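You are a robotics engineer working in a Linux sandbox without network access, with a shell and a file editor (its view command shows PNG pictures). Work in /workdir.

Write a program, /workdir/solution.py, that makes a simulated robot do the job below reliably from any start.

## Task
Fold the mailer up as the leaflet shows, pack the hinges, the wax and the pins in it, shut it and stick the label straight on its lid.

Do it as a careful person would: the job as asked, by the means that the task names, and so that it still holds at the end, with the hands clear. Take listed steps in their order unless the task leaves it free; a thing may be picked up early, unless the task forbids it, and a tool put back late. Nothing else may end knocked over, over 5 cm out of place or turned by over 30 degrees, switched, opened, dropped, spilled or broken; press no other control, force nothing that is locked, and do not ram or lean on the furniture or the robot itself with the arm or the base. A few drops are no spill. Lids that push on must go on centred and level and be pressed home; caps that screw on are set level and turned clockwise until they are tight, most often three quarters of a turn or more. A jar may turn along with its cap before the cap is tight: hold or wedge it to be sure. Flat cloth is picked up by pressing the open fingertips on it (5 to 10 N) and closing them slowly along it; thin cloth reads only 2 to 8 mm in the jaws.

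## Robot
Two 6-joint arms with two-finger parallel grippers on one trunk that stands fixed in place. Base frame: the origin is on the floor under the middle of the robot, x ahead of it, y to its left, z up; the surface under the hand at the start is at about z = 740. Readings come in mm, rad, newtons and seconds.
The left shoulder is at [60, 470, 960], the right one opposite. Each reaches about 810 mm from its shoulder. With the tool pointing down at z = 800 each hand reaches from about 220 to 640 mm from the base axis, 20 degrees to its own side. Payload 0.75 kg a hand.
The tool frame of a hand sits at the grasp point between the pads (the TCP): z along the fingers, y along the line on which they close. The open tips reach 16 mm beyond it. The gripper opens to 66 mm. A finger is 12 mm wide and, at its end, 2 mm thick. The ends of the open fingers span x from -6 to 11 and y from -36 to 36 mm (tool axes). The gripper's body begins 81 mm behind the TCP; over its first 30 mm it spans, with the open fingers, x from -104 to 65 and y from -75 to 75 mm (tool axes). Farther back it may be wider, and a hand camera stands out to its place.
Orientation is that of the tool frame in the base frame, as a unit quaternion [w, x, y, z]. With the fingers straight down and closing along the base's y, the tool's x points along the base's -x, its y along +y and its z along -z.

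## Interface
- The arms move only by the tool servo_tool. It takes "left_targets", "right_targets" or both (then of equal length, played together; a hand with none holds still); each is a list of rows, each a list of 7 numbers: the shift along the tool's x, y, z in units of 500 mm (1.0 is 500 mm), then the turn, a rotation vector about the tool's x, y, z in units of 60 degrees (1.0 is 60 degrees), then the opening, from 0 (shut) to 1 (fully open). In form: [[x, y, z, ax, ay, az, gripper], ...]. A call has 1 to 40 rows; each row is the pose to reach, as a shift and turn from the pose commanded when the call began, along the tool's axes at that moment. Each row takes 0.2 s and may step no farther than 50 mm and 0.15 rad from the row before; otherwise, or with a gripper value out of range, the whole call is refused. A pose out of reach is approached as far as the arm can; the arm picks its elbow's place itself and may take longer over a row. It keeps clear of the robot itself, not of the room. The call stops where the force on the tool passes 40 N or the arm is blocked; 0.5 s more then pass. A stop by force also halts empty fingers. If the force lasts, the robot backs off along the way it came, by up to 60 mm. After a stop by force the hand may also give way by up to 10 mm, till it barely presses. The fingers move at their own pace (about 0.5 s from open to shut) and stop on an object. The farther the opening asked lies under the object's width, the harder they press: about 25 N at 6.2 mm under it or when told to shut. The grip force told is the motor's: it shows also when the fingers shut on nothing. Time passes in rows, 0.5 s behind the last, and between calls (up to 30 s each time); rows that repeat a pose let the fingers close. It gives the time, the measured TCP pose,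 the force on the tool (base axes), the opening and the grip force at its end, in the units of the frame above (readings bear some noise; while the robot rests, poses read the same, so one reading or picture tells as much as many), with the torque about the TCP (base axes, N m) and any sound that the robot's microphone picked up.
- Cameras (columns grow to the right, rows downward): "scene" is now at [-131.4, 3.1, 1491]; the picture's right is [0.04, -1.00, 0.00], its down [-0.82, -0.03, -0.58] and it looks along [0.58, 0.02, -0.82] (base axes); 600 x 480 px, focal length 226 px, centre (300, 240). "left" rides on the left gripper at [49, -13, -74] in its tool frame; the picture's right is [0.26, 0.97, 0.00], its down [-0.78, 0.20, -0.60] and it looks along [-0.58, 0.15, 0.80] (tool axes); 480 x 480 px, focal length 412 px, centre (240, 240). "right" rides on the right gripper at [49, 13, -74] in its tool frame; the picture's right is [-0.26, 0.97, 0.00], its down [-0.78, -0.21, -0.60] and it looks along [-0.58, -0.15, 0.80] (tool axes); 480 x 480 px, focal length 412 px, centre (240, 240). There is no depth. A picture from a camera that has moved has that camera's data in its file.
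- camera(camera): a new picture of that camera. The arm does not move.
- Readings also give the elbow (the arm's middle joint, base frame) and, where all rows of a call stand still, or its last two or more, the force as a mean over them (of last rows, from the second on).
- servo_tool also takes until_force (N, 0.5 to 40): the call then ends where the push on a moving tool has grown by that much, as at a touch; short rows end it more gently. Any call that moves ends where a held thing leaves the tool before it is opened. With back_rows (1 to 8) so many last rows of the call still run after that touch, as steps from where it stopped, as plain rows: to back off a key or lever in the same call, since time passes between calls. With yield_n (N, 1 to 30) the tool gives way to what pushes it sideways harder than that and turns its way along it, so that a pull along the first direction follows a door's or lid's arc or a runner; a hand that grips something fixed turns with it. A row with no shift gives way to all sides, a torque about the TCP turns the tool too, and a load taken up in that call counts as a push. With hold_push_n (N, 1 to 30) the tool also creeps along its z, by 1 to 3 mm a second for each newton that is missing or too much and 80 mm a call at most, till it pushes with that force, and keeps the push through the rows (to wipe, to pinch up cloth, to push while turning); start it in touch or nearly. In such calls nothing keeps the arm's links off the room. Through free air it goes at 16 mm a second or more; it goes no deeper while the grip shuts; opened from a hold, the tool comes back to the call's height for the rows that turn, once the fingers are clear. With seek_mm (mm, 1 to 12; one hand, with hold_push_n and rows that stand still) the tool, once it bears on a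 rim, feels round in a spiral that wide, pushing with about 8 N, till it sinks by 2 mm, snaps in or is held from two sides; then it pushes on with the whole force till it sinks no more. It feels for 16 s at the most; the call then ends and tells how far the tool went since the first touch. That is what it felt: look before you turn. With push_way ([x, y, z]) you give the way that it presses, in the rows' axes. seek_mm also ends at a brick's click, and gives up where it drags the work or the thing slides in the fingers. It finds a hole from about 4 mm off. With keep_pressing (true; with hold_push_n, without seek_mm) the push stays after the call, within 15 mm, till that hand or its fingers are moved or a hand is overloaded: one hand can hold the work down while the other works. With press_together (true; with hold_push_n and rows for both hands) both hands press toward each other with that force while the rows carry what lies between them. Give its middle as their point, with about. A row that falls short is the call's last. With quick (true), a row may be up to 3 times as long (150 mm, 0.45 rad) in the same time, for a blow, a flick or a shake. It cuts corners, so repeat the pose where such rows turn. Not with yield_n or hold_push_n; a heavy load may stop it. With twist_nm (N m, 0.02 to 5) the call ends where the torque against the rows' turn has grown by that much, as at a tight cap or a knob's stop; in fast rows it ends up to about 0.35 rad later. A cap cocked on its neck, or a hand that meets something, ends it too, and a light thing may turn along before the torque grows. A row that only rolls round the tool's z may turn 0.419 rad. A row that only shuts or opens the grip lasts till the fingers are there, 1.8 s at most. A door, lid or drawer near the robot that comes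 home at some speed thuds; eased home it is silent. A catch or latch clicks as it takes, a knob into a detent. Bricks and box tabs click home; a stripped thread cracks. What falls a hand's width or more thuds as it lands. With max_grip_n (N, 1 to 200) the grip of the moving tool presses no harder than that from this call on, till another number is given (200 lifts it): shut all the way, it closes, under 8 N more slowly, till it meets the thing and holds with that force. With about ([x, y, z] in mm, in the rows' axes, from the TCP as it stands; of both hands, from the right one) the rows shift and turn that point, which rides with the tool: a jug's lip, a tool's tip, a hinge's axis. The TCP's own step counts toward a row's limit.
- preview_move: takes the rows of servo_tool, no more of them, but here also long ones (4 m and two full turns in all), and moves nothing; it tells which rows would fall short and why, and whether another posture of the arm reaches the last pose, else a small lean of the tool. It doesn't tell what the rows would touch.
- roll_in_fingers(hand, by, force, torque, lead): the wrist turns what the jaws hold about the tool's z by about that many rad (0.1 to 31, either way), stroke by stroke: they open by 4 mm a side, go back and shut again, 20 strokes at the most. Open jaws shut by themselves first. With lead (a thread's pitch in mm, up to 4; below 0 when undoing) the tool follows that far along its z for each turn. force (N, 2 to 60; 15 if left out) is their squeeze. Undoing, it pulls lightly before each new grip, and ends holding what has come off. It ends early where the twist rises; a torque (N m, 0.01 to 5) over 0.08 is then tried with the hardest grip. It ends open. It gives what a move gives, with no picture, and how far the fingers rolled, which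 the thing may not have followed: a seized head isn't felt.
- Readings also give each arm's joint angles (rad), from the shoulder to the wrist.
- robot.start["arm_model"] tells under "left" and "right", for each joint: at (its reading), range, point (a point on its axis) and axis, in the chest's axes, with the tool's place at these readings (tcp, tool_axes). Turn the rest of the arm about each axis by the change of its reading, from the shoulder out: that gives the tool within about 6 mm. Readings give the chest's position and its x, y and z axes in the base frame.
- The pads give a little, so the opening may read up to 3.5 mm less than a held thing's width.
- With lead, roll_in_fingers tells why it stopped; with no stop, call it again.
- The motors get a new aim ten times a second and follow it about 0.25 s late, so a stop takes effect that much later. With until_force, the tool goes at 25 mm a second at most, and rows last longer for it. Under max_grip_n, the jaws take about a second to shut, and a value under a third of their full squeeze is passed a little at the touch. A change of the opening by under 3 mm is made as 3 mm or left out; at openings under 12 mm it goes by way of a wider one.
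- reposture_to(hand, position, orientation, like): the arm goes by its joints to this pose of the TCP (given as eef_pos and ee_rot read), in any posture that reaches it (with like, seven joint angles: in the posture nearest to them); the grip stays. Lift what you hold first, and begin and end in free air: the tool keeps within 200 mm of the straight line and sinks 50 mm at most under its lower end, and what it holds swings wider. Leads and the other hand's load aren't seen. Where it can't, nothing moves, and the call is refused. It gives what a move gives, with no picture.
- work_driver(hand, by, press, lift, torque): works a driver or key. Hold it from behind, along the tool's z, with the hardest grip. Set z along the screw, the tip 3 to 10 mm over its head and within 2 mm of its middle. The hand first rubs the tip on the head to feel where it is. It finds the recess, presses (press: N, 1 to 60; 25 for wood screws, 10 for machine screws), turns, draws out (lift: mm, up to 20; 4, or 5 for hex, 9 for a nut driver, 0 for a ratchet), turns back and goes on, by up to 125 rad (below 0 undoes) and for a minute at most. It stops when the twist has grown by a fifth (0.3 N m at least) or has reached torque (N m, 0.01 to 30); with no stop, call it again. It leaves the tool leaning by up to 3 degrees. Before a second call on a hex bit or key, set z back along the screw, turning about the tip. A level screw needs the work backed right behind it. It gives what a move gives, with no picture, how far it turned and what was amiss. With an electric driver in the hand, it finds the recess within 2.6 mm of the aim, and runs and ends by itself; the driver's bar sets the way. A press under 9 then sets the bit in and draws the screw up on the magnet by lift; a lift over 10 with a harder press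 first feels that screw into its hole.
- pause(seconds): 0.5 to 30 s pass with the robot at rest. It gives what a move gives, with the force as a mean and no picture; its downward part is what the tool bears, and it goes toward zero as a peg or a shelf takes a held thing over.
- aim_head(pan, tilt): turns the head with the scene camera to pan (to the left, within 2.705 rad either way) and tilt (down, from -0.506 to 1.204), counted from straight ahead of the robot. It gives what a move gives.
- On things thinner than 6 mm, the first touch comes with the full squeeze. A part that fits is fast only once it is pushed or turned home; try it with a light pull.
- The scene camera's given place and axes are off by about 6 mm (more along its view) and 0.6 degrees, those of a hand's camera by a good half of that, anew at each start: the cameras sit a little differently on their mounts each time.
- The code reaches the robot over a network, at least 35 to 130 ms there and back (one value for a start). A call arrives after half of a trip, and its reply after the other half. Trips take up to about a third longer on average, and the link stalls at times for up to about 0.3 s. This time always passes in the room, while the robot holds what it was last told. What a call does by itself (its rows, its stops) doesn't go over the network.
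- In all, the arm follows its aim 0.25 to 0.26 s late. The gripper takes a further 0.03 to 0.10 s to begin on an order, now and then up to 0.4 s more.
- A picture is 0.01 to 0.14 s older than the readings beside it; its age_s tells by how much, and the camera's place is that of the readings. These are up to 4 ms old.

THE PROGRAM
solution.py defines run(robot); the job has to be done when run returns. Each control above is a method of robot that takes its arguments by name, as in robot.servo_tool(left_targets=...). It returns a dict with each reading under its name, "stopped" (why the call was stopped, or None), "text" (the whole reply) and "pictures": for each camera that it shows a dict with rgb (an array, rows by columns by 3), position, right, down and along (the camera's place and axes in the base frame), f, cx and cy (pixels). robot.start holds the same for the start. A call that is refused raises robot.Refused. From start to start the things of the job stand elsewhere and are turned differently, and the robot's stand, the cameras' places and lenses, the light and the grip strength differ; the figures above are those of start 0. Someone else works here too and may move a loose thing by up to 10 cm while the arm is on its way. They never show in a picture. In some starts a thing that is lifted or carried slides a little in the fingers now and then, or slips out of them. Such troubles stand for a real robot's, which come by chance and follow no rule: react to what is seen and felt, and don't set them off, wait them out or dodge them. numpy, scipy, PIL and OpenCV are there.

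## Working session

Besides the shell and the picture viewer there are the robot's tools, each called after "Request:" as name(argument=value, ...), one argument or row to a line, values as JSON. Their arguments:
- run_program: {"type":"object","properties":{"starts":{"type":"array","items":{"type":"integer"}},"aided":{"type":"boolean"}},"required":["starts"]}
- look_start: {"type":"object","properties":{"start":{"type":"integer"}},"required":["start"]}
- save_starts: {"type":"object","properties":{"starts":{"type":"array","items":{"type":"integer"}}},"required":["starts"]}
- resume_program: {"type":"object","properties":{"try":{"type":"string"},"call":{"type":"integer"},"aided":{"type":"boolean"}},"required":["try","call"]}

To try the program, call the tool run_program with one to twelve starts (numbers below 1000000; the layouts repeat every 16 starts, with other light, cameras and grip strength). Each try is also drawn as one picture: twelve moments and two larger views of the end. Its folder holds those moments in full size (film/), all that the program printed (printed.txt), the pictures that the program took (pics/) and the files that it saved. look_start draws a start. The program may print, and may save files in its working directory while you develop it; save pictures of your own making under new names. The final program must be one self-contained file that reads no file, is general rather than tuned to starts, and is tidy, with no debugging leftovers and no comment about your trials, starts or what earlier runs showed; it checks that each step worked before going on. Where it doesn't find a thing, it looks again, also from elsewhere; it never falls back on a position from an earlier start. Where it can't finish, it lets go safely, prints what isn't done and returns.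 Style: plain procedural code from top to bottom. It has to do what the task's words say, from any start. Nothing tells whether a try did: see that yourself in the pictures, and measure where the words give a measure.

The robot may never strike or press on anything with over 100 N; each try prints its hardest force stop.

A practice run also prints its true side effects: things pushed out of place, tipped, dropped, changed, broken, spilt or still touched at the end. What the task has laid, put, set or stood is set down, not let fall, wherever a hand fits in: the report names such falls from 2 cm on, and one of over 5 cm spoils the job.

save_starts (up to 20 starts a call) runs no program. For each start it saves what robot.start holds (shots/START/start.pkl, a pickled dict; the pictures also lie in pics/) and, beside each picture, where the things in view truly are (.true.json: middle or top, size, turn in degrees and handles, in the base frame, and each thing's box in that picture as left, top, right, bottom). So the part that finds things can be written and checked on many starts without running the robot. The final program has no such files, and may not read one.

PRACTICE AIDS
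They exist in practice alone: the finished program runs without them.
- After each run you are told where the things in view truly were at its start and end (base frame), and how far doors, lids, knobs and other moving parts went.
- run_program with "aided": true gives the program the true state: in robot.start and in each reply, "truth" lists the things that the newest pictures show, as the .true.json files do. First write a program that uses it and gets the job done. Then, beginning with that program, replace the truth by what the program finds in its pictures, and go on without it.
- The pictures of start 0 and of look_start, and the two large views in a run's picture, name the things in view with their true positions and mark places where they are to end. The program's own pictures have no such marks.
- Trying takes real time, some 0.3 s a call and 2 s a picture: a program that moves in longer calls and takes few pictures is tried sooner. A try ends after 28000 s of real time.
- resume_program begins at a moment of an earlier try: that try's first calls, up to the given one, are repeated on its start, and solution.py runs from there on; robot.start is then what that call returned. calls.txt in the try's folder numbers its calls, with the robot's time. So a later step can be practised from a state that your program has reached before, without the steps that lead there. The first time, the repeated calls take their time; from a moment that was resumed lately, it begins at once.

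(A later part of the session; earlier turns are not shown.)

```bash
cd /workdir; ls; ls dev; wc -l dev/*.py; ls runs | tail -8
```

```text
all_scene.png
dev
m.png
m2.png
pics
runs
shots
solution.py
start0
base0.py
cal1.py
cals.pkl
dbg.py
err0.py
err1.py
err2.py
fit0.py
fits.pkl
geo.py
kin.py
mk.sh
mont.py
off.py
old_p3.txt
p1_kin.py
p2_move.py
p3_model.py
p4_see.py
p5_plan.py
p6_jobs.py
p7_look.py
p8_fold.py
stiff.py
t1.py
top.py
v1.py
v2.py
  101 dev/base0.py
   25 dev/cal1.py
   39 dev/dbg.py
   13 dev/err0.py
   38 dev/err1.py
   16 dev/err2.py
   82 dev/fit0.py
   18 dev/geo.py
   17 dev/kin.py
   14 dev/mont.py
   34 dev/off.py
  133 dev/p1_kin.py
  121 dev/p2_move.py
   75 dev/p3_model.py
  190 dev/p4_see.py
  103 dev/p5_plan.py
  118 dev/p6_jobs.py
   67 dev/p7_look.py
  110 dev/p8_fold.py
   14 dev/stiff.py
   19 dev/t1.py
   15 dev/top.py
   17 dev/v1.py
   13 dev/v2.py
 1392 total
024_start13
025_start7
026_start7
027_start7
028_start1
028_start6
029_start8
030_start7
```

```bash
cd /workdir; cat dev/p1_kin.py dev/p2_move.py dev/p3_model.py
```

```text
import numpy as np
import cv2
from scipy.ndimage import map_coordinates
from scipy.optimize import least_squares
from scipy.spatial.transform import Rotation as Rot

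HANDS = ('left', 'right')
SIDE = {'left': 1, 'right': -1}
TABLE = 740.0
UP = np.array([0.0, 0.0, 1.0])
DOWN = np.diag([-1.0, 1.0, -1.0])
JOINTS = [0, 1, 3, 4, 5, 6]
STIFFNESS = np.array([50.0, 265.0, 227.0, 14.0, 40.0, 10.0])
TIP = np.array([2.0, 0.0, 16.0])
BODY = np.array([(x, y, z) for xs, ys, zs in (((-22, 22), (-75, 75), (-100, -72)), ((67,), (-32, 32), (-90, -68)), ((-104,), (-32, 32), (-138, -95)), ((-25, 25), (-45, 45), (-45,)))
                 for x in xs for y in ys for z in zs], float)
S = {}


class Failed(Exception):
    pass


def unit(v):
    v = np.asarray(v, float)
    return v / np.linalg.norm(v)


def expm(v):
    return cv2.Rodrigues(np.asarray(v, float))[0]


def logm(R):
    return Rot.from_matrix(R).as_rotvec()


def turn(axis, degrees):
    return expm(unit(axis) * np.radians(degrees))


def rot_y(a):
    c, s, R = np.cos(a), np.sin(a), np.zeros(np.shape(a) + (3, 3))
    R[..., 1, 1], R[..., 0, 0], R[..., 2, 2], R[..., 0, 2], R[..., 2, 0] = 1, c, c, s, -s
    return R


def rot_z(a):
    c, s, R = np.cos(a), np.sin(a), np.zeros(np.shape(a) + (3, 3))
    R[..., 2, 2], R[..., 0, 0], R[..., 1, 1], R[..., 1, 0], R[..., 0, 1] = 1, c, c, s, -s
    return R


def wrap(a, period=2 * np.pi):
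    return (a + period / 2) % period - period / 2


def frame(z, x_hint):
    z = unit(z)
    x = unit(np.asarray(x_hint, float) - z * np.dot(x_hint, z))
    return np.array([x, np.cross(z, x), z]).T


def shoulder(h):
    return np.array([60.0, 470.0 * SIDE[h], 960.0])


def fk(h, q):
    s = -SIDE[h]
    upper = rot_z(s * q[0]) @ rot_y(q[1])
    fore = upper @ rot_y(q[2])
    R = fore @ rot_z(s * q[3]) @ rot_y(q[4]) @ rot_z(s * q[5])
    return shoulder(h) + upper @ [59.55, 0, 300] + 300 * fore[:, 2] + 200 * R[:, 2], R


def ik(h, p, R, like=None):
    """Joint angles for one pose or an array of poses; with like, the solution nearest to those angles."""
    s = -SIDE[h]
    x, y, z = np.moveaxis(p - 200 * R[..., 2] - shoulder(h), -1, 0)
    upper, crank = np.hypot(59.55, 300), np.arctan2(59.55, 300)
    bend = np.arccos(np.clip((x * x + y * y + z * z - upper ** 2 - 300 ** 2) / (600 * upper), -1, 1))
    waist = np.arctan2(y, x)
    lean = np.arctan2(np.hypot(x, y), z) - np.arctan2(300 * np.sin(bend), upper + 300 * np.cos(bend)) - crank
    W = (rot_z(waist) @ rot_y(lean + bend + crank)).swapaxes(-1, -2) @ R
    a, b, c = np.arctan2(W[..., 1, 2], W[..., 0, 2]), np.arccos(np.clip(W[..., 2, 2], -1, 1)), np.arctan2(W[..., 2, 1], -W[..., 2, 0])
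    q = np.stack([s * waist, lean, bend + crank, s * a, b, s * c], -1)
    if like is None:
        return q
    both = [q, q * [1, 1, 1, 1, -1, 1] + [0, 0, 0, np.pi, 0, np.pi]]
    return min((like + wrap(x - like) for x in both), key=lambda x: np.abs(x - like).sum())


def true_fk(h, q, cal=None):
    """The tool's real pose at these joint readings; cal holds joint zeros, shoulder and camera mount errors."""
    cal = S['cal'][h] if cal is None else cal
    p, R = fk(h, q + cal[:6])
    B = expm(cal[9:12])
    return B @ (p - shoulder(h)) + shoulder(h) + cal[6:9], B @ R


def true_ik(h, p, R, like=None):
    cal = S['cal'][h]
    B = expm(cal[9:12])
    near = None if like is None else like + cal[:6]
    return ik(h, B.T @ (p - shoulder(h) - cal[6:9]) + shoulder(h), B.T @ R, near) - cal[:6]


def read_pose(reply, h):
    w, x, y, z = reply[h + '_ee_rot']
    return np.array(reply[h + '_eef_pos'], float), Rot.from_quat([x, y, z, w]).as_matrix()


def joints(h, reply=None):
    reply = S['reply'] if reply is None else reply
    return ik(h, *read_pose(reply, h), np.array(reply[h + '_joint angles'])[JOINTS])


def where(h, point=TIP):
    p, R = true_fk(h, joints(h))
    return p + R @ point


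def jacobian(h, q, point=np.zeros(3)):
    """How a point of the tool moves (mm) and the tool turns for each joint's radian."""
    s = -SIDE[h]
    upper = rot_z(s * q[0]) @ rot_y(q[1])
    fore = upper @ rot_y(q[2])
    rolled = fore @ rot_z(s * q[3])
    p, R = fk(h, q)
    elbow, wrist = shoulder(h) + upper @ [59.55, 0, 300], p - 200 * R[:, 2]
    axes = np.array([s * UP, upper[:, 1], upper[:, 1], s * fore[:, 2], rolled[:, 1], s * R[:, 2]])
    pivots = np.array([shoulder(h), shoulder(h), elbow, wrist, wrist, wrist])
    return np.vstack([np.cross(axes, p + R @ point - pivots).T, axes.T])


def begin(robot):
    S.update(robot=robot, reply=robot.start, cal={'scene': np.zeros(6)}, places=[], dice=np.random.default_rng(1), sent={}, aim={}, grip={}, push={}, way={}, sag={}, lag={}, mount={})
    for h in HANDS:
        p, R = read_pose(robot.start, h)
        pic = robot.start['pictures'][h]
        S['cal'][h] = np.zeros(18)
        S['sent'][h] = (p, R)
        S['aim'][h] = joints(h)
        S['grip'][h] = 1.0
        S['push'][h] = np.zeros(3)
        S['way'][h] = np.zeros(6)
        S['sag'][h] = np.radians([0, 0.35, -0.05, 0, 0.1, 0])
        S['lag'][h] = np.radians([0.1, 0.8, 0.5, 0.15, 0.28, 0.15])
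        S['mount'][h] = (R.T @ (pic['position'] - p), R.T @ pic_axes(pic))


def pic_axes(pic):
    return Rot.from_matrix(np.array([pic['right'], pic['down'], pic['along']]).T).as_matrix()


def aimed(h):
    return true_fk(h, S['aim'][h])


def at(point, R, tool_point=TIP, grip=None, push=(0, 0, 0)):
    """A way point: a point of the tool at a point of the room, pushing there with a force (N)."""
    return np.asarray(point, float) - R @ tool_point, R, grip, np.asarray(push, float), tool_point


def trace(h, points, step, after=None):
    """Rows of joint angles, opening and extra deflection along straight lines through the way points."""
    q, grip, push = after[:3] if after else (S['aim'][h], S['grip'][h], S['push'][h])
    p, R = true_fk(h, q)
    rows = []
    for p1, R1, grip1, push1, tool_point in points:
        spin = logm(R.T @ R1)
        a, b = p + R @ tool_point, p1 + R1 @ tool_point
        n = int(np.ceil(max(1, np.linalg.norm(b - a) / step, np.linalg.norm(spin) / min(0.11, step / 120), np.linalg.norm(push1 - push) / 4)))
        grip = grip if grip1 is None else grip1
        for t in np.arange(1, n + 1) / n:
            Rt, force = R @ expm(spin * t), push + (push1 - push) * t
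            q = true_ik(h, a + (b - a) * t - Rt @ tool_point, Rt, q)
            rows.append((q, grip, force, jacobian(h, q, tool_point)[:3].T @ force / 1000 / STIFFNESS))
        p, R, push = p1, R1, push1
    return rows


def play(rows, slack=False, **options):
    """Sends rows to one or both arms, leading each joint by the lag that its friction causes."""
    count = max(len(r) for r in rows.values())
    for first in range(0, count, 40):
        targets, ends = {}, {}
        for h in rows:
            p0, R0 = S['sent'][h]
            q0, way, out = S['aim'][h], S['way'][h], []
            for i in range(first, min(first + 40, count)):
                q, grip, force, deflection = rows[h][min(i, len(rows[h]) - 1)]
                way = np.zeros(6) if slack else np.clip(way + (q - q0) / np.radians(0.06), -1, 1)
                p, R = fk(h, q + way * S['lag'][h] - S['sag'][h] + deflection)
                out.append([*map(float, R0.T @ (p - p0) / 500), *map(float, logm(R0.T @ R) / np.radians(60)), float(grip)])
                q0 = q
            targets[h + '_targets'] = out
            ends[h] = ((p, R), q0, way, grip, force)
        S['reply'] = reply = S['robot'].servo_tool(**targets, **options)
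        for h in rows:
            S['sent'][h], S['aim'][h], S['way'][h], S['grip'][h], S['push'][h] = ends[h]
        if reply['stopped'] or 'short' in reply['text']:
            print('STOP', reply['stopped'], [x for x in reply['text'].split('\n') if 'short' in x])
            for h in rows:
                S['sent'][h], S['aim'][h], S['push'][h] = read_pose(reply, h), joints(h), np.zeros(3)
            return False
    return True


def move(h, *points, step=25, **options):
    return play({h: trace(h, points, step)}, **options)


def settle(h, tolerance=0.8, tries=3):
    """In free air: steers the joints on to their aim."""
    goal, sag = S['aim'][h], S['sag'][h]
    for k in range(tries):
        q = joints(h)
        if np.linalg.norm(fk(h, goal)[0] - fk(h, q)[0]) < tolerance:
            break
        short = np.sign(goal - q) == np.sign(S['way'][h])
        S['sag'][h] = S['sag'][h] + np.clip(q - goal, -0.02, 0.02) * short
        S['aim'][h] = q
        play({h: [(goal, S['grip'][h], np.zeros(3), np.zeros(6))]})
    S['sag'][h] = sag

def wait(seconds):
    S['reply'] = S['robot'].pause(seconds=seconds)



def travel(h, *points, height=None, step=25, **options):
    """Rises till the hand is over all that is near, crosses by turning the joints, and comes down through the way points."""
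    height = TABLE + (max(rims(S['box'])[0][:, 2].max() - TABLE + 25, 110) if height is None else height)

    def lifted(p, R):
        return p + UP * max(height - (p + np.vstack([BODY, TIP]) @ R.T)[:, 2].min(), 0), R

    p0, R0 = lifted(*aimed(h))
    rows = trace(h, [at(p0, R0, np.zeros(3))], 30)
    q0, q1 = rows[-1][0], true_ik(h, *lifted(*points[0][:2]))
    n = int(np.ceil(max(1, np.abs(q1 - q0) @ [14, 12, 10, 8, 8, 7.5] * 0.75, np.abs(q1 - q0).max() * 9)))
    grip = S['grip'][h] if points[0][2] is None else points[0][2]
    for t in np.arange(1, n + 1) / n:
        q = q0 + (q1 - q0) * t
        rows.append((true_ik(h, *lifted(*true_fk(h, q)), q), grip, np.zeros(3), np.zeros(6)))
    return play({h: rows + trace(h, points, step, rows[-1])}, **options)


def park(h):
    home = at([230, 480 * SIDE[h], 1060], DOWN, grip=1)
    if np.linalg.norm(aimed(h)[0] - home[0]) > 25:
        travel(h, home)


# Panels of the blank: parent, a point of the crease (u, v), the way away from the crease, and the panel's length.
PANELS = {'front': ('floor', (0, -54), (0, -1), 55), 'back': ('floor', (0, 54), (0, 1), 55),
          'lid': ('back', (0, 109), (0, 1), 104.5), 'tuck': ('lid', (0, 213.5), (0, 1), 48.5)}
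for end, sign in (('-', -1), ('+', 1)):
    PANELS.update({'front ear' + end: ('front', (95 * sign, -75), (sign, 0), 48), 'back ear' + end: ('back', (95 * sign, 75), (sign, 0), 48),
                   'outer' + end: ('floor', (98 * sign, 0), (sign, 0), 55), 'top' + end: ('outer' + end, (153 * sign, 0), (sign, 0), 7),
                   'inner' + end: ('top' + end, (160 * sign, 0), (sign, 0), 52), 'wing' + end: ('lid', (87 * sign, 173), (sign, 0), 46)})


def placed(panel, box=None):
    """Turn and shift that take a panel's points from the flat layout (u, v, w over the card's middle) to the room."""
    box = S['box'] if box is None else box
    if panel == 'floor':
        return rot_z(box['yaw']), np.array([box['x'], box['y'], TABLE + 1.5])
    parent, point, way, _ = PANELS[panel]
    R, p = placed(parent, box)
    fold, point = expm(np.radians(box[panel]) * np.array([way[1], -way[0], 0])), np.array([*point, 0.0])
    return R @ fold, p + R @ (point - fold @ point)


def spot(panel, u, v, w=0.0, box=None):
    R, p = placed(panel, box)
    return p + R @ [u, v, w]


def crease(panel, along=0.0, box=None):
    """A point of the crease, the way out over the unfolded panel, the parent's normal and the axis of folding."""
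    parent, point, way, _ = PANELS[panel]
    R, p = placed(parent, box)
    out, axis = R @ [*way, 0.0], R @ [way[1], -way[0], 0.0]
    return p + R @ [*point, 0.0] + along * axis, out, R[:, 2], axis


def both_halves(half):
    return half + [(-u, v) for u, v in half[::-1] if u]


SHAPES = {'floor': both_halves([(98, -54), (98, 54)]), 'front': both_halves([(0, -97), (8, -100), (12, -109), (95, -109), (95, -54)]),
          'back': both_halves([(95, 54), (95, 109)]), 'lid': both_halves([(87, 109), (87, 213.5)]),
          'tuck': both_halves([(83, 213.5), (83, 240), (80, 251), (72, 259), (61, 262)])}
for end, sign in (('-', -1), ('+', 1)):
    EAR = [(95, 56), (143, 58), (143, 90), (120, 104), (95, 106)]
    for name, shape in (('back ear', EAR), ('front ear', [(u, -v) for u, v in EAR]), ('outer', [(98, -54), (153, -54), (153, 54), (98, 54)]),
                        ('top', [(153, -51), (160, -51), (160, 51), (153, 51)]),
                        ('inner', [(160, -51), (212, -48), (212, -39), (214, -38), (214, -18), (212, -17), (212, 17), (214, 18), (214, 38), (212, 39), (212, 48), (160, 51)]),
                        ('wing', [(87, 110), (100, 114), (112, 124), (124, 140), (133, 156), (133, 191), (87, 206)])):
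        SHAPES[name + end] = [(u * sign, v) for u, v in shape]


def rim_points(shape, step=4.0):
    """Points along the longer edges of a shape, and the edges' directions there."""
    points, ways = [], []
    for a, b in zip(np.array(shape, float), np.roll(shape, -1, 0)):
        length = np.linalg.norm(b - a)
        for t in np.linspace(2.5, length - 2.5, int(length / step)) if length > 8 else []:
            points.append([*(a + (b - a) * t / length), 0])
            ways.append([*((b - a) / length), 0])
    return np.array(points), np.array(ways)


RIMS = {panel: rim_points(shape) for panel, shape in SHAPES.items()}
RIM_OWNER = np.concatenate([[panel] * len(RIMS[panel][0]) for panel in RIMS])


def rims(box):
    """All rim points of the mailer in the room, with their edges' directions and their panels' normals."""
    poses = {panel: placed(panel, box) for panel in RIMS}
    return (np.vstack([RIMS[k][0] @ R.T + p for k, (R, p) in poses.items()]), np.vstack([RIMS[k][1] @ R.T for k, (R, p) in poses.items()]),
            np.vstack([np.tile(R[:, 2], (len(RIMS[k][0]), 1)) for k, (R, p) in poses.items()]))


def at_origin(box):
    return dict(box, x=0.0, y=0.0, yaw=0.0)
```

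```bash
cd /workdir; cat dev/p4_see.py
```

```text
PRIOR = {h: np.r_[np.radians([1, 0.7, 0.7, 3, 2, 4]), 5, 5, 3, np.radians([0.5] * 3), 2.5, 2.5, 4, np.radians([0.35] * 3)] for h in HANDS}
PRIOR['scene'] = np.r_[7, 7, 7, np.radians([0.6] * 3)]


def camera_pose(view, cal):
    if view['name'] == 'scene':
        return view['given'][0] + cal[:3], expm(cal[3:]) @ view['given'][1]
    p, R = true_fk(view['name'], view['joints'], cal)
    offset, axes = S['mount'][view['name']]
    return p + R @ (offset + cal[12:15]), R @ expm(cal[15:]) @ axes


def look(name):
    pic = S['robot'].camera(camera=name)['pictures'][name]
    rgb = cv2.GaussianBlur(np.asarray(pic['rgb'], np.float32), (0, 0), 0.7) + 4
    view = dict(name=name, rgb=rgb, red=np.log(rgb[..., 0] / rgb[..., 1]), light=rgb.mean(2), f=pic['f'], centre=np.array([pic['cx'], pic['cy']]) - 0.5,
                given=(np.array(pic['position']), pic_axes(pic)), joints=joints(name) if name in HANDS else None)
    view['eye'], view['axes'] = camera_pose(view, S['cal'][name])
    return view


def project(view, points):
    x = (points - view['eye']) @ view['axes']
    return x[..., :2] / np.maximum(x[..., 2:], 10) * view['f'] + view['centre']


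def sample(image, pixels, outside=np.nan):
    return map_coordinates(image, [pixels[..., 1], pixels[..., 0]], order=1, cval=outside)


def seen_from(view, box):
    """The same view with its camera given in the mailer's own frame."""
    M = rot_z(box['yaw'])
    return dict(view, eye=M.T @ (view['eye'] - [box['x'], box['y'], 0]), axes=M.T @ view['axes'])


def card_mask(view, box):
    mask = np.zeros(view['red'].shape, np.uint8)
    for panel, shape in SHAPES.items():
        R, p = placed(panel, box)
        for w in (-1.5, 0, 1.5):
            corners = project(view, np.c_[shape, np.full(len(shape), w)] @ R.T + p)
            cv2.fillPoly(mask, [np.round(np.clip(corners, -3000, 3000) * 16).astype(np.int32)], 1, shift=4)
    return mask


def silhouette(view, box):
    """Rim points that should stand out against the table: their numbers, the face that each is on, and the way out in the picture."""
    P, T, N = rims(box)
    x = project(view, P)
    t = project(view, P + T) - x
    n = t[:, ::-1] * [-1, 1] / (np.linalg.norm(t, axis=1, keepdims=True) + 1e-9)
    index, n = np.tile(np.arange(len(P)), 2), np.vstack([n, -n])
    face = 1.5 * np.sign(((project(view, P + N) - x)[index] * n).sum(1))[:, None]
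    x = project(view, P[index] + face * N[index])
    mask = card_mask(view, box).astype(np.float32)
    free = sum(sample(mask, x + d * n, 1) for d in (2, 4)) < 0.1
    return index[free], face[free], n[free]


def find_edges(view, x, n, reach):
    """Along each way out, the place within reach where brown card gives way to the green table."""
    steps = np.arange(-reach - 4, reach + 4.1, 0.5)
    line = x[:, None] + n[:, None] * steps[:, None]
    red, light = sample(view['red'], line), sample(view['light'], line)
    drop = red[:, 6:-10] - red[:, 10:-6]
    inside, outside = red[:, :-16], red[:, 16:]
    likely = (inside - outside > 0.2) & (inside > -0.02) & (inside < 0.42) & (outside < 0) & (np.minimum(light[:, :-16], light[:, 16:]) > 50)
    drop = np.where(likely, drop, 0)
    return x + n * steps[8 + drop.argmax(1)][:, None], drop.max(1) > 0.06


def fit_view(view, box, reaches, loose=()):
    """Moves the camera round the mailer, and turns the loose panels, till the outline lies on the picture's edges."""
    near, shape = seen_from(view, box), at_origin(box)
    for reach in reaches:
        index, face, n = silhouette(near, shape)
        P, _, N = rims(shape)
        target, found = find_edges(near, project(near, P[index] + face * N[index]), n, reach)
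        if found.sum() < 30:
            return None

        def changed(a):
            return (dict(near, eye=near['eye'] + a[:3], axes=expm(a[3:6] / 300) @ near['axes']),
                    dict(shape, **{panel: shape[panel] + da for panel, da in zip(loose, a[6:])}))

        def misses(a):
            moved, bent = changed(a)
            points, _, normals = rims(bent) if loose else (P, None, N)
            return np.r_[((project(moved, points[index] + face * normals[index]) - target) * n).sum(1)[found], a[:6] * 0.02, a[6:] * 0.2]

        fit = least_squares(misses, np.zeros(6 + len(loose)), loss='cauchy', f_scale=max(reach / 5, 0.7), max_nfev=12)
        near, shape = changed(fit.x)
    good = (np.abs(fit.fun[:found.sum()]) < 1.5).sum()
    spread = np.linalg.inv(fit.jac.T @ fit.jac + 1e-6 * np.eye(len(fit.x)))
    return dict(name=view['name'], joints=view['joints'], given=view['given'], eye=near['eye'], axes=near['axes'], good=good, share=good / len(index),
                weight=np.linalg.cholesky(np.linalg.inv(spread[:6, :6])).T / 5, angles={k: (shape[k], spread[6 + i, 6 + i] ** 0.5) for i, k in enumerate(loose)})


def disagreement(fit, cal, pose):
    eye, axes = camera_pose(fit, cal)
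    M = rot_z(pose[2])
    return fit['weight'] @ np.r_[M.T @ (eye - [pose[0], pose[1], 0]) - fit['eye'], logm(M.T @ axes @ fit['axes'].T) * 300]


def adjust(learn):
    """Finds the mailer's place from the views of it; with learn, also the errors of arms and cameras from all views so far."""
    places, names = S['places'] if learn else S['places'][-1:], list(PRIOR) if learn else []
    cuts = np.cumsum([len(PRIOR[name]) for name in names], dtype=int)

    def unpack(x):
        *errors, poses = np.split(x, cuts)
        return dict(S['cal'], **{name: e * PRIOR[name] for name, e in zip(names, errors)}), poses.reshape(-1, 3) / [1, 1, 100], errors

    def misses(x):
        cal, poses, errors = unpack(x)
        return np.concatenate([disagreement(fit, cal[fit['name']], pose) for place, pose in zip(places, poses) for fit in place['fits']] + errors)

    start = np.concatenate([S['cal'][name] / PRIOR[name] for name in names] + [place['pose'] * [1, 1, 100] for place in places])
    result = least_squares(misses, start, loss='soft_l1', max_nfev=15)
    S['cal'], poses, _ = unpack(result.x)
    for place, pose in zip(places, poses):
        place['pose'] = pose
    S['box'].update(x=poses[-1][0], y=poses[-1][1], yaw=poses[-1][2])
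    return np.sqrt(np.mean(result.fun ** 2))


def new_place():
    S['places'] = [place for place in S['places'] if place['fits']] + [dict(pose=np.array([S['box'][k] for k in ('x', 'y', 'yaw')]), fits=[])]


CELL = 4.0
MAP_X, MAP_Y = np.meshgrid(np.arange(0, 1000, CELL), np.arange(-640, 840, CELL), indexing='ij')


def cells(points):
    """Column and row in the map of the table for points of the room."""
    return (np.asarray(points)[..., 1::-1] - [MAP_Y[0, 0], MAP_X[0, 0]]) / CELL


def from_above(view, image, height=0.0):
    pixels = project(view, np.dstack([MAP_X, MAP_Y, np.full(MAP_X.shape, TABLE + height)])).astype(np.float32)
    return cv2.remap(image, pixels[..., 0], pixels[..., 1], cv2.INTER_LINEAR)


def tints(view):
    """Redness and blueness of each pixel, counted from the table's own green."""
    tint = np.log(view['rgb'][..., ::2] / view['rgb'][..., 1:2])
    above = from_above(view, tint)[(np.abs(MAP_X - 480) < 150) & (np.abs(MAP_Y - 130) < 450) & (from_above(view, view['light']) > 70)]
    return np.moveaxis(tint - np.median(above[above[:, 0] < np.percentile(above[:, 0], 55)], 0), -1, 0)


def table_and_card(view):
    """Maps of where the bare table and where brown card are seen."""
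    red, blue, light = (from_above(view, image) for image in (*tints(view), view['light']))
    return (np.abs(red) < 0.1) & (np.abs(blue) < 0.12) & (light > 50), (red > 0.18) & (red < 0.55) & (blue < -0.04) & (blue > -0.4) & (light > 50)


def disk(radius):
    return cv2.getStructuringElement(cv2.MORPH_ELLIPSE, (2 * radius + 1, 2 * radius + 1))


def map_things(view):
    """The table's near edge, and a map of how high the things round the mailer stand: small boxes, the dark label feeder, tall things."""
    table, card = table_and_card(view)
    mailer = cv2.dilate(from_above(view, card_mask(view, S['box'])), disk(2)) > 0
    S['edge'] = MAP_X[np.argmax((table[:, 110:280].mean(1) > 0.3) & (MAP_X[:, 0] > 170)), 0]
    things = cv2.morphologyEx((~table & ~mailer & (MAP_X > S['edge'] + 15)).astype(np.uint8), cv2.MORPH_OPEN, disk(2))
    count, blobs, stats, _ = cv2.connectedComponentsWithStats(things)
    light, heights = from_above(view, view['light']), np.zeros(count, np.float32)
    for k in range(1, count):
        area, dark = stats[k, 4] * CELL ** 2, np.mean(light[blobs == k] < 0.6 * np.median(light[table]))
        heights[k] = 0 if area < 900 else 76 if 12000 < area < 60000 and dark > 0.45 else 26 if area < 25000 else 300
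    S['heights'] = cv2.dilate(heights[blobs], disk(2))


def spot_mailer(view, turns):
    """The place and turn, among those given, at which the mailer's outline covers most card and least table."""
    table, card = table_and_card(view)
    picture, best = card.astype(np.float32) - table, (-np.inf,)
    for yaw in turns:
        box = dict(S['box'], yaw=yaw)
        stamp = from_above(view, card_mask(view, box)).astype(np.float32)
        stamp = 2 * stamp - cv2.dilate(stamp, np.ones((9, 9)))
        x, y, w, h = cv2.boundingRect((stamp != 0).astype(np.uint8))
        _, score, _, (column, row) = cv2.minMaxLoc(cv2.matchTemplate(picture, stamp[y:y + h, x:x + w], cv2.TM_CCORR))
        best = max(best, (score / np.abs(stamp).sum(), box['x'] + (row - y) * CELL, box['y'] + (column - x) * CELL, yaw))
    return best
```

```bash
cd /workdir; cat dev/p5_plan.py dev/p6_jobs.py
```

```text
def lean(azimuth, elevation, roll, tilt=0.0):
    """The tool with its body toward an azimuth, at an elevation; roll 0 has the camera on top; tilt tips it toward the mailer's front."""
    back, e = rot_z(np.radians(azimuth))[:, 0], np.radians(elevation)
    return turn([1, 0, 0], tilt) @ frame(-np.cos(e) * back - np.sin(e) * UP, np.cos(e) * UP - np.sin(e) * back) @ rot_z(np.radians(roll))


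def room(points, box=None):
    """Way points given in the mailer's frame (from the middle of its floor's card), as way points of the room."""
    M, origin = placed('floor', box)
    return [(origin + M @ p, M @ R, grip, M @ push, tool_point) for p, R, grip, push, tool_point in points]


def height_at(points, heights):
    column, row = np.moveaxis(np.round(cells(points)).astype(int), -1, 0)
    return heights[np.clip(row, 0, heights.shape[0] - 1), np.clip(column, 0, heights.shape[1] - 1)]


def strain(h, p, R):
    """For runs of poses (along the last axis): how near they come to the arm's limits. Under 1 they are in easy reach and clear of things."""
    q = ik(h, p, R) - S['cal'][h][:6]
    wrist = p - 200 * R[..., 2] - shoulder(h)
    over = [(np.hypot(wrist[..., 0], wrist[..., 1]) - 500) / (80 + 0.25 * np.minimum(wrist[..., 2] + 15, 0)), (np.linalg.norm(wrist, axis=-1) - 530) / 60,
            (q[..., 2] - 2.3) / 0.5, (np.abs(q[..., 3]) - 1.5) / 1.2, (q[..., 4] - 1.6) / 0.45, (0.8 - q[..., 4]) / 0.55, (np.abs(q[..., 5]) - 2.2) / 0.65]
    body = p[..., None, :] + np.vstack([BODY, TIP]) @ R.swapaxes(-1, -2)
    things = height_at(body, S['heights'])
    hits = ((things > 0) & (body[..., 2] < TABLE + things + 8)) | ((body[..., 0] < 200) & (body[..., 2] < 858))
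    worst = np.maximum(np.max(over, 0), 9 * hits.any(-1)).max(-1)
    return np.maximum(worst, 9 * (np.abs(np.diff(q, axis=-2)) > 2.5).any((-1, -2)))


def strain_at(h, points, places):
    """The strain of way points in the mailer's frame, with the mailer at each of the places (x, y, yaw)."""
    M, origin = rot_z(places[:, 2])[:, None], np.c_[places[:, :2], np.full(len(places), TABLE + 1.5)][:, None]
    p, R = np.array([point[0] for point in points]), np.array([point[1] for point in points])
    return strain(h, origin + (M @ p[..., None])[..., 0], M @ R)


def here():
    return np.array([[S['box'][k] for k in ('x', 'y', 'yaw')]])


def other(h):
    return HANDS[h == 'left']


def best_ways(job, places):
    """A job lists, for the working hand and then for the helping one, the ways it could go. Gives, for each working hand, the strains of all ways."""
    return {h: [np.array([strain_at(hand, way, places) for way in ways]) for hand, ways in zip((h, other(h)), job)] for h in HANDS}


def job_strain(job, places):
    return np.min([np.max([part.min(0) for part in parts], 0) for parts in best_ways(job, places).values()], 0)


def choose(job):
    """The working hand and the easiest way for each hand, with the mailer where it is."""
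    table = best_ways(job, here())
    h = min(HANDS, key=lambda hand: max(part.min() for part in table[hand]))
    return [h] + [ways[part.argmin()] for ways, part in zip(job, table[h])]


GRID = np.stack(np.meshgrid(np.arange(245, 530, 15.0), np.arange(-105, 316, 15.0), np.radians(np.arange(-180, 180, 7.5)), indexing='ij'), -1)


def crowding(places):
    """For the mailer at each place: 0 where it is free, 1 where it would nudge a small box, more where it may not go."""
    points = rims(at_origin(S['box']))[0][::5]
    points = points @ rot_z(places[:, 2]).swapaxes(1, 2) + np.c_[places[:, :2], np.zeros(len(places))][:, None]
    things = height_at(points, S['heights'])
    things = np.where(points[..., 2] < TABLE + things + 8, things, 0).max(1)
    floor_edge = places[:, 0] - 98 * np.abs(np.cos(places[:, 2])) - 54 * np.abs(np.sin(places[:, 2]))
    return np.where((things > 40) | (points[..., 0].min(1) < 140) | (floor_edge < S['edge'] + 10), 100, things > 0)


def route(jobs):
    """A way over the table to a place where the first job, and if it can be the next ones too, can be done with ease."""
    places = GRID.reshape(-1, 3)
    toll = 1 + 12 * crowding(places).reshape(GRID.shape[:3])
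    gap = GRID - here()[0]
    cost = np.where(np.hypot(np.hypot(gap[..., 0], gap[..., 1]) / 15, wrap(gap[..., 2]) / np.radians(7.5)) < 1.3, 0, np.inf)
    steps = [step for step in np.ndindex(3, 3, 3) if step != (1, 1, 1)]
    for _ in range(60):
        padded = np.pad(np.pad(cost, ((1, 1), (1, 1), (0, 0)), constant_values=np.inf), ((0, 0), (0, 0), (1, 1)), 'wrap')
        options = [padded[i:, j:, k:][:cost.shape[0], :cost.shape[1], :cost.shape[2]] + toll * np.linalg.norm([i - 1, j - 1, k - 1]) for i, j, k in steps]
        cost = np.minimum(cost, np.min(options, 0))
    came = np.argmin(options, 0)
    open_places = np.flatnonzero((toll.ravel() < 100) & (cost.ravel() < 1000))
    first = job_strain(jobs[0], places[open_places])
    open_places, first = open_places[first < 1], first[first < 1]
    if not len(first):
        raise Failed('there is no free place on the table for the next step')
    score, going = cost.ravel()[open_places] * 0.5 + 10 * (toll.ravel()[open_places] > 1) + 40 * first ** 2, np.ones(len(first), bool)
    for job in jobs[1:]:
        going &= job_strain(job, places[open_places]) < 0.8
        score -= 10 * going
    node, path = np.array(np.unravel_index(open_places[score.argmin()], cost.shape)), []
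    while not path or cost[last] > 0:
        last = tuple(node)
        path.insert(0, GRID[last])
        node = (node + steps[came[last]] - 1) % cost.shape


AZIMUTH = {'front': -90, 'tuck': 90, '-': 180, '+': 0}
ROLLS = (90, -90)


def pad(R, toward, width=66.0):
    """The tip of the finger that lies toward a direction."""
    return np.array([2.0, np.sign(R[:, 1] @ toward) * width / 2, 16.0])


def polar(radius, degrees, across=0.0):
    z = (radius + 1j * across) * np.exp(1j * np.radians(degrees))
    return np.array([z.real, z.imag])


def by_crease(panel, along):
    """A function that gives the point so far out and up from a crease that lies flat, in the mailer's frame."""
    _, point, way, _ = PANELS[panel]
    start = np.array([point[0] + along * abs(way[1]), point[1] + along * abs(way[0]), 0.0])
    return lambda out, up: start + out * np.array([*way, 0.0]) + up * UP


def pinch_ways(panel):
    """One fingertip on the card inside the crease, the other beyond the flap's edge; then the hand tips over."""
    azimuth, ways = AZIMUTH.get(panel, AZIMUTH.get(panel[-1])), []
    foot = by_crease(panel, 30 * (panel == 'front'))(PANELS[panel][3] - 62.5, 1.5)
    for roll in ROLLS:
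        poses = [lean(azimuth, elevation, roll) for elevation in (87, 128)]
        ways.append([at(foot, R, pad(poses[0], -rot_z(np.radians(azimuth))[:, 0])) for R in poses])
    return ways


def scoop(point, edge):
    """The fingertips come down beside a lifted edge and slip under it."""
    return [point(edge + 14, 9), point(edge + 4, 1.5), point(edge - 8, 1.5)]


def front_ways():
    point = by_crease('front', 30)
    path = scoop(point, polar(55, S['box']['front'])[0]) + [point(*polar(r, a, -3.5)) for r, a in ((45, 20), (42, 45), (42, 70), (42, 95), (42, 120), (42, 138), (42, 152))]
    return [[at(p, lean(azimuth, 48, roll), grip=0) for p in path] for roll in ROLLS for azimuth in (-90, -110, -70)]


def back_ways():
    point = by_crease('back', 0)
    path = scoop(point, 159.5 + polar(48.5, S['box']['tuck'])[0])
    for wall, lid, tuck, reach in ((5, 9, 28, 38), (14, 24, 45, 35), (28, 48, 72, 33), (42, 73, 98, 30)):
        path.append(point(*(polar(55, wall) + polar(104.5, lid) + polar(reach, tuck, -3.5))))
    path += [point(*(polar(55, wall) + polar(reach, lid, -3.5))) for wall, lid, reach in ((52, 84, 85), (65, 88, 40))]
    path += [point(*polar(46, a, -3.5)) for a in (90, 110, 130, 142, 152)]
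    elevations = [47] * (len(path) - 5) + [42, 38, 36, 38, 40]
    return [[at(p, lean(azimuth, e, roll), grip=0) for p, e in zip(path, elevations)] for roll in ROLLS for azimuth in (90, 70, 110)]


def hold_ways(spots, width=0.0):
    """Fingertips on the card at (u, v), with the hand at an azimuth and elevation, in one of some rolls."""
    ways = []
    for u, v, azimuth, elevation, rolls in spots:
        for roll in rolls:
            R = lean(azimuth, elevation, roll)
            lowest = np.array([8.0 if R[2, 0] < -0.05 else -4.0 if R[2, 0] > 0.05 else 2.0, -2 * np.sign(np.round(R[2, 1], 1)), 16.0])
            ways.append([at([u, v, 1.5], R, lowest, width / 66)])
    return ways


def back_job():
    return [back_ways(), hold_ways([(0, -35, azimuth, 62, ROLLS) for azimuth in (-90, -65, -115)])]


def front_job():
    return [front_ways(), hold_ways([(u, 18, azimuth, 55, ROLLS) for u, azimuth in ((-40, 180), (60, 0), (-40, 195), (60, -15))])]


def ear_ways(ear):
    sign, fore = (1 if ear[-1] == '+' else -1), (1 if ear.startswith('back') else -1)
    path = [(36, -22, 0), (36, 0, 0), (34, 30, 0), (33, 60, 10), (33, 90, 20), (33, 120, 32), (33, 140, 40), (33, 152, 42)]
    ways = []
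    for roll in ROLLS:
        ways.append([])
        for radius, angle, swing in path:
            out, inward = polar(radius, angle, -6)
            azimuth = 90 - sign * (90 + (swing if fore > 0 else 0))
            ways[-1].append(at([sign * (95 + out), fore * (54 - inward), 13], lean(azimuth, 46 if fore > 0 else 55, roll), grip=0))
    return ways


def side_holds(end):
    sign = 1 if end == '+' else -1
    return hold_ways([(-sign * 15, -8, 90 + sign * (90 + swing), 60, (0, 180)) for swing in (12, 30)], 30)


def ear_job(ear):
    return [ear_ways(ear), side_holds(ear[-1])]


def roll_ways(end):
    point, box, ways = by_crease('outer' + end, 0), S['box'], []
    top, inner = box['top' + end], box['inner' + end]
    inward = point(0, 0) - point(1, 0)

    def on_inner(outer, bend, curl, reach):
        return point(*(polar(55, outer) + polar(7, outer + bend) + polar(reach, outer + bend + curl, -2.5)))

    path = [(p, 48, 0, 0) for p in scoop(point, 62 + polar(52, top + inner)[0])]
    path += [(on_inner(outer, top + bend, inner + curl, reach), 48, 0, 0) for outer, bend, curl, reach in ((8, 3, 7, 42), (20, 8, 14, 38), (35, 10, 20, 34), (55, 10, 20, 32))]
    path += [(on_inner(*state), *hand) for state, hand in (((75, 10, 32, 32), (45, 0, 5)), ((90, 10, 32, 32), (42, 50, 8)), ((90, 22, 45, 32), (45, 56, 10)), ((90, 40, 58, 30), (58, 54, 10)),
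                                                           ((90, 60, 70, 30), (78, 40, 10)), ((90, 78, 82, 33), (88, 23, 10)), ((90, 90, 90, 36), (90, 11, 10)))]
    for roll in ROLLS:
        ways.append([])
        for p, elevation, width, tilt in path:
            R = lean(AZIMUTH[end], elevation, roll, tilt)
            ways[-1].append(at(p, R, pad(R, inward + UP * 0.3, width + 2), width / 66))
    return ways


def roll_job(end):
    return [roll_ways(end), side_holds(end)]
```

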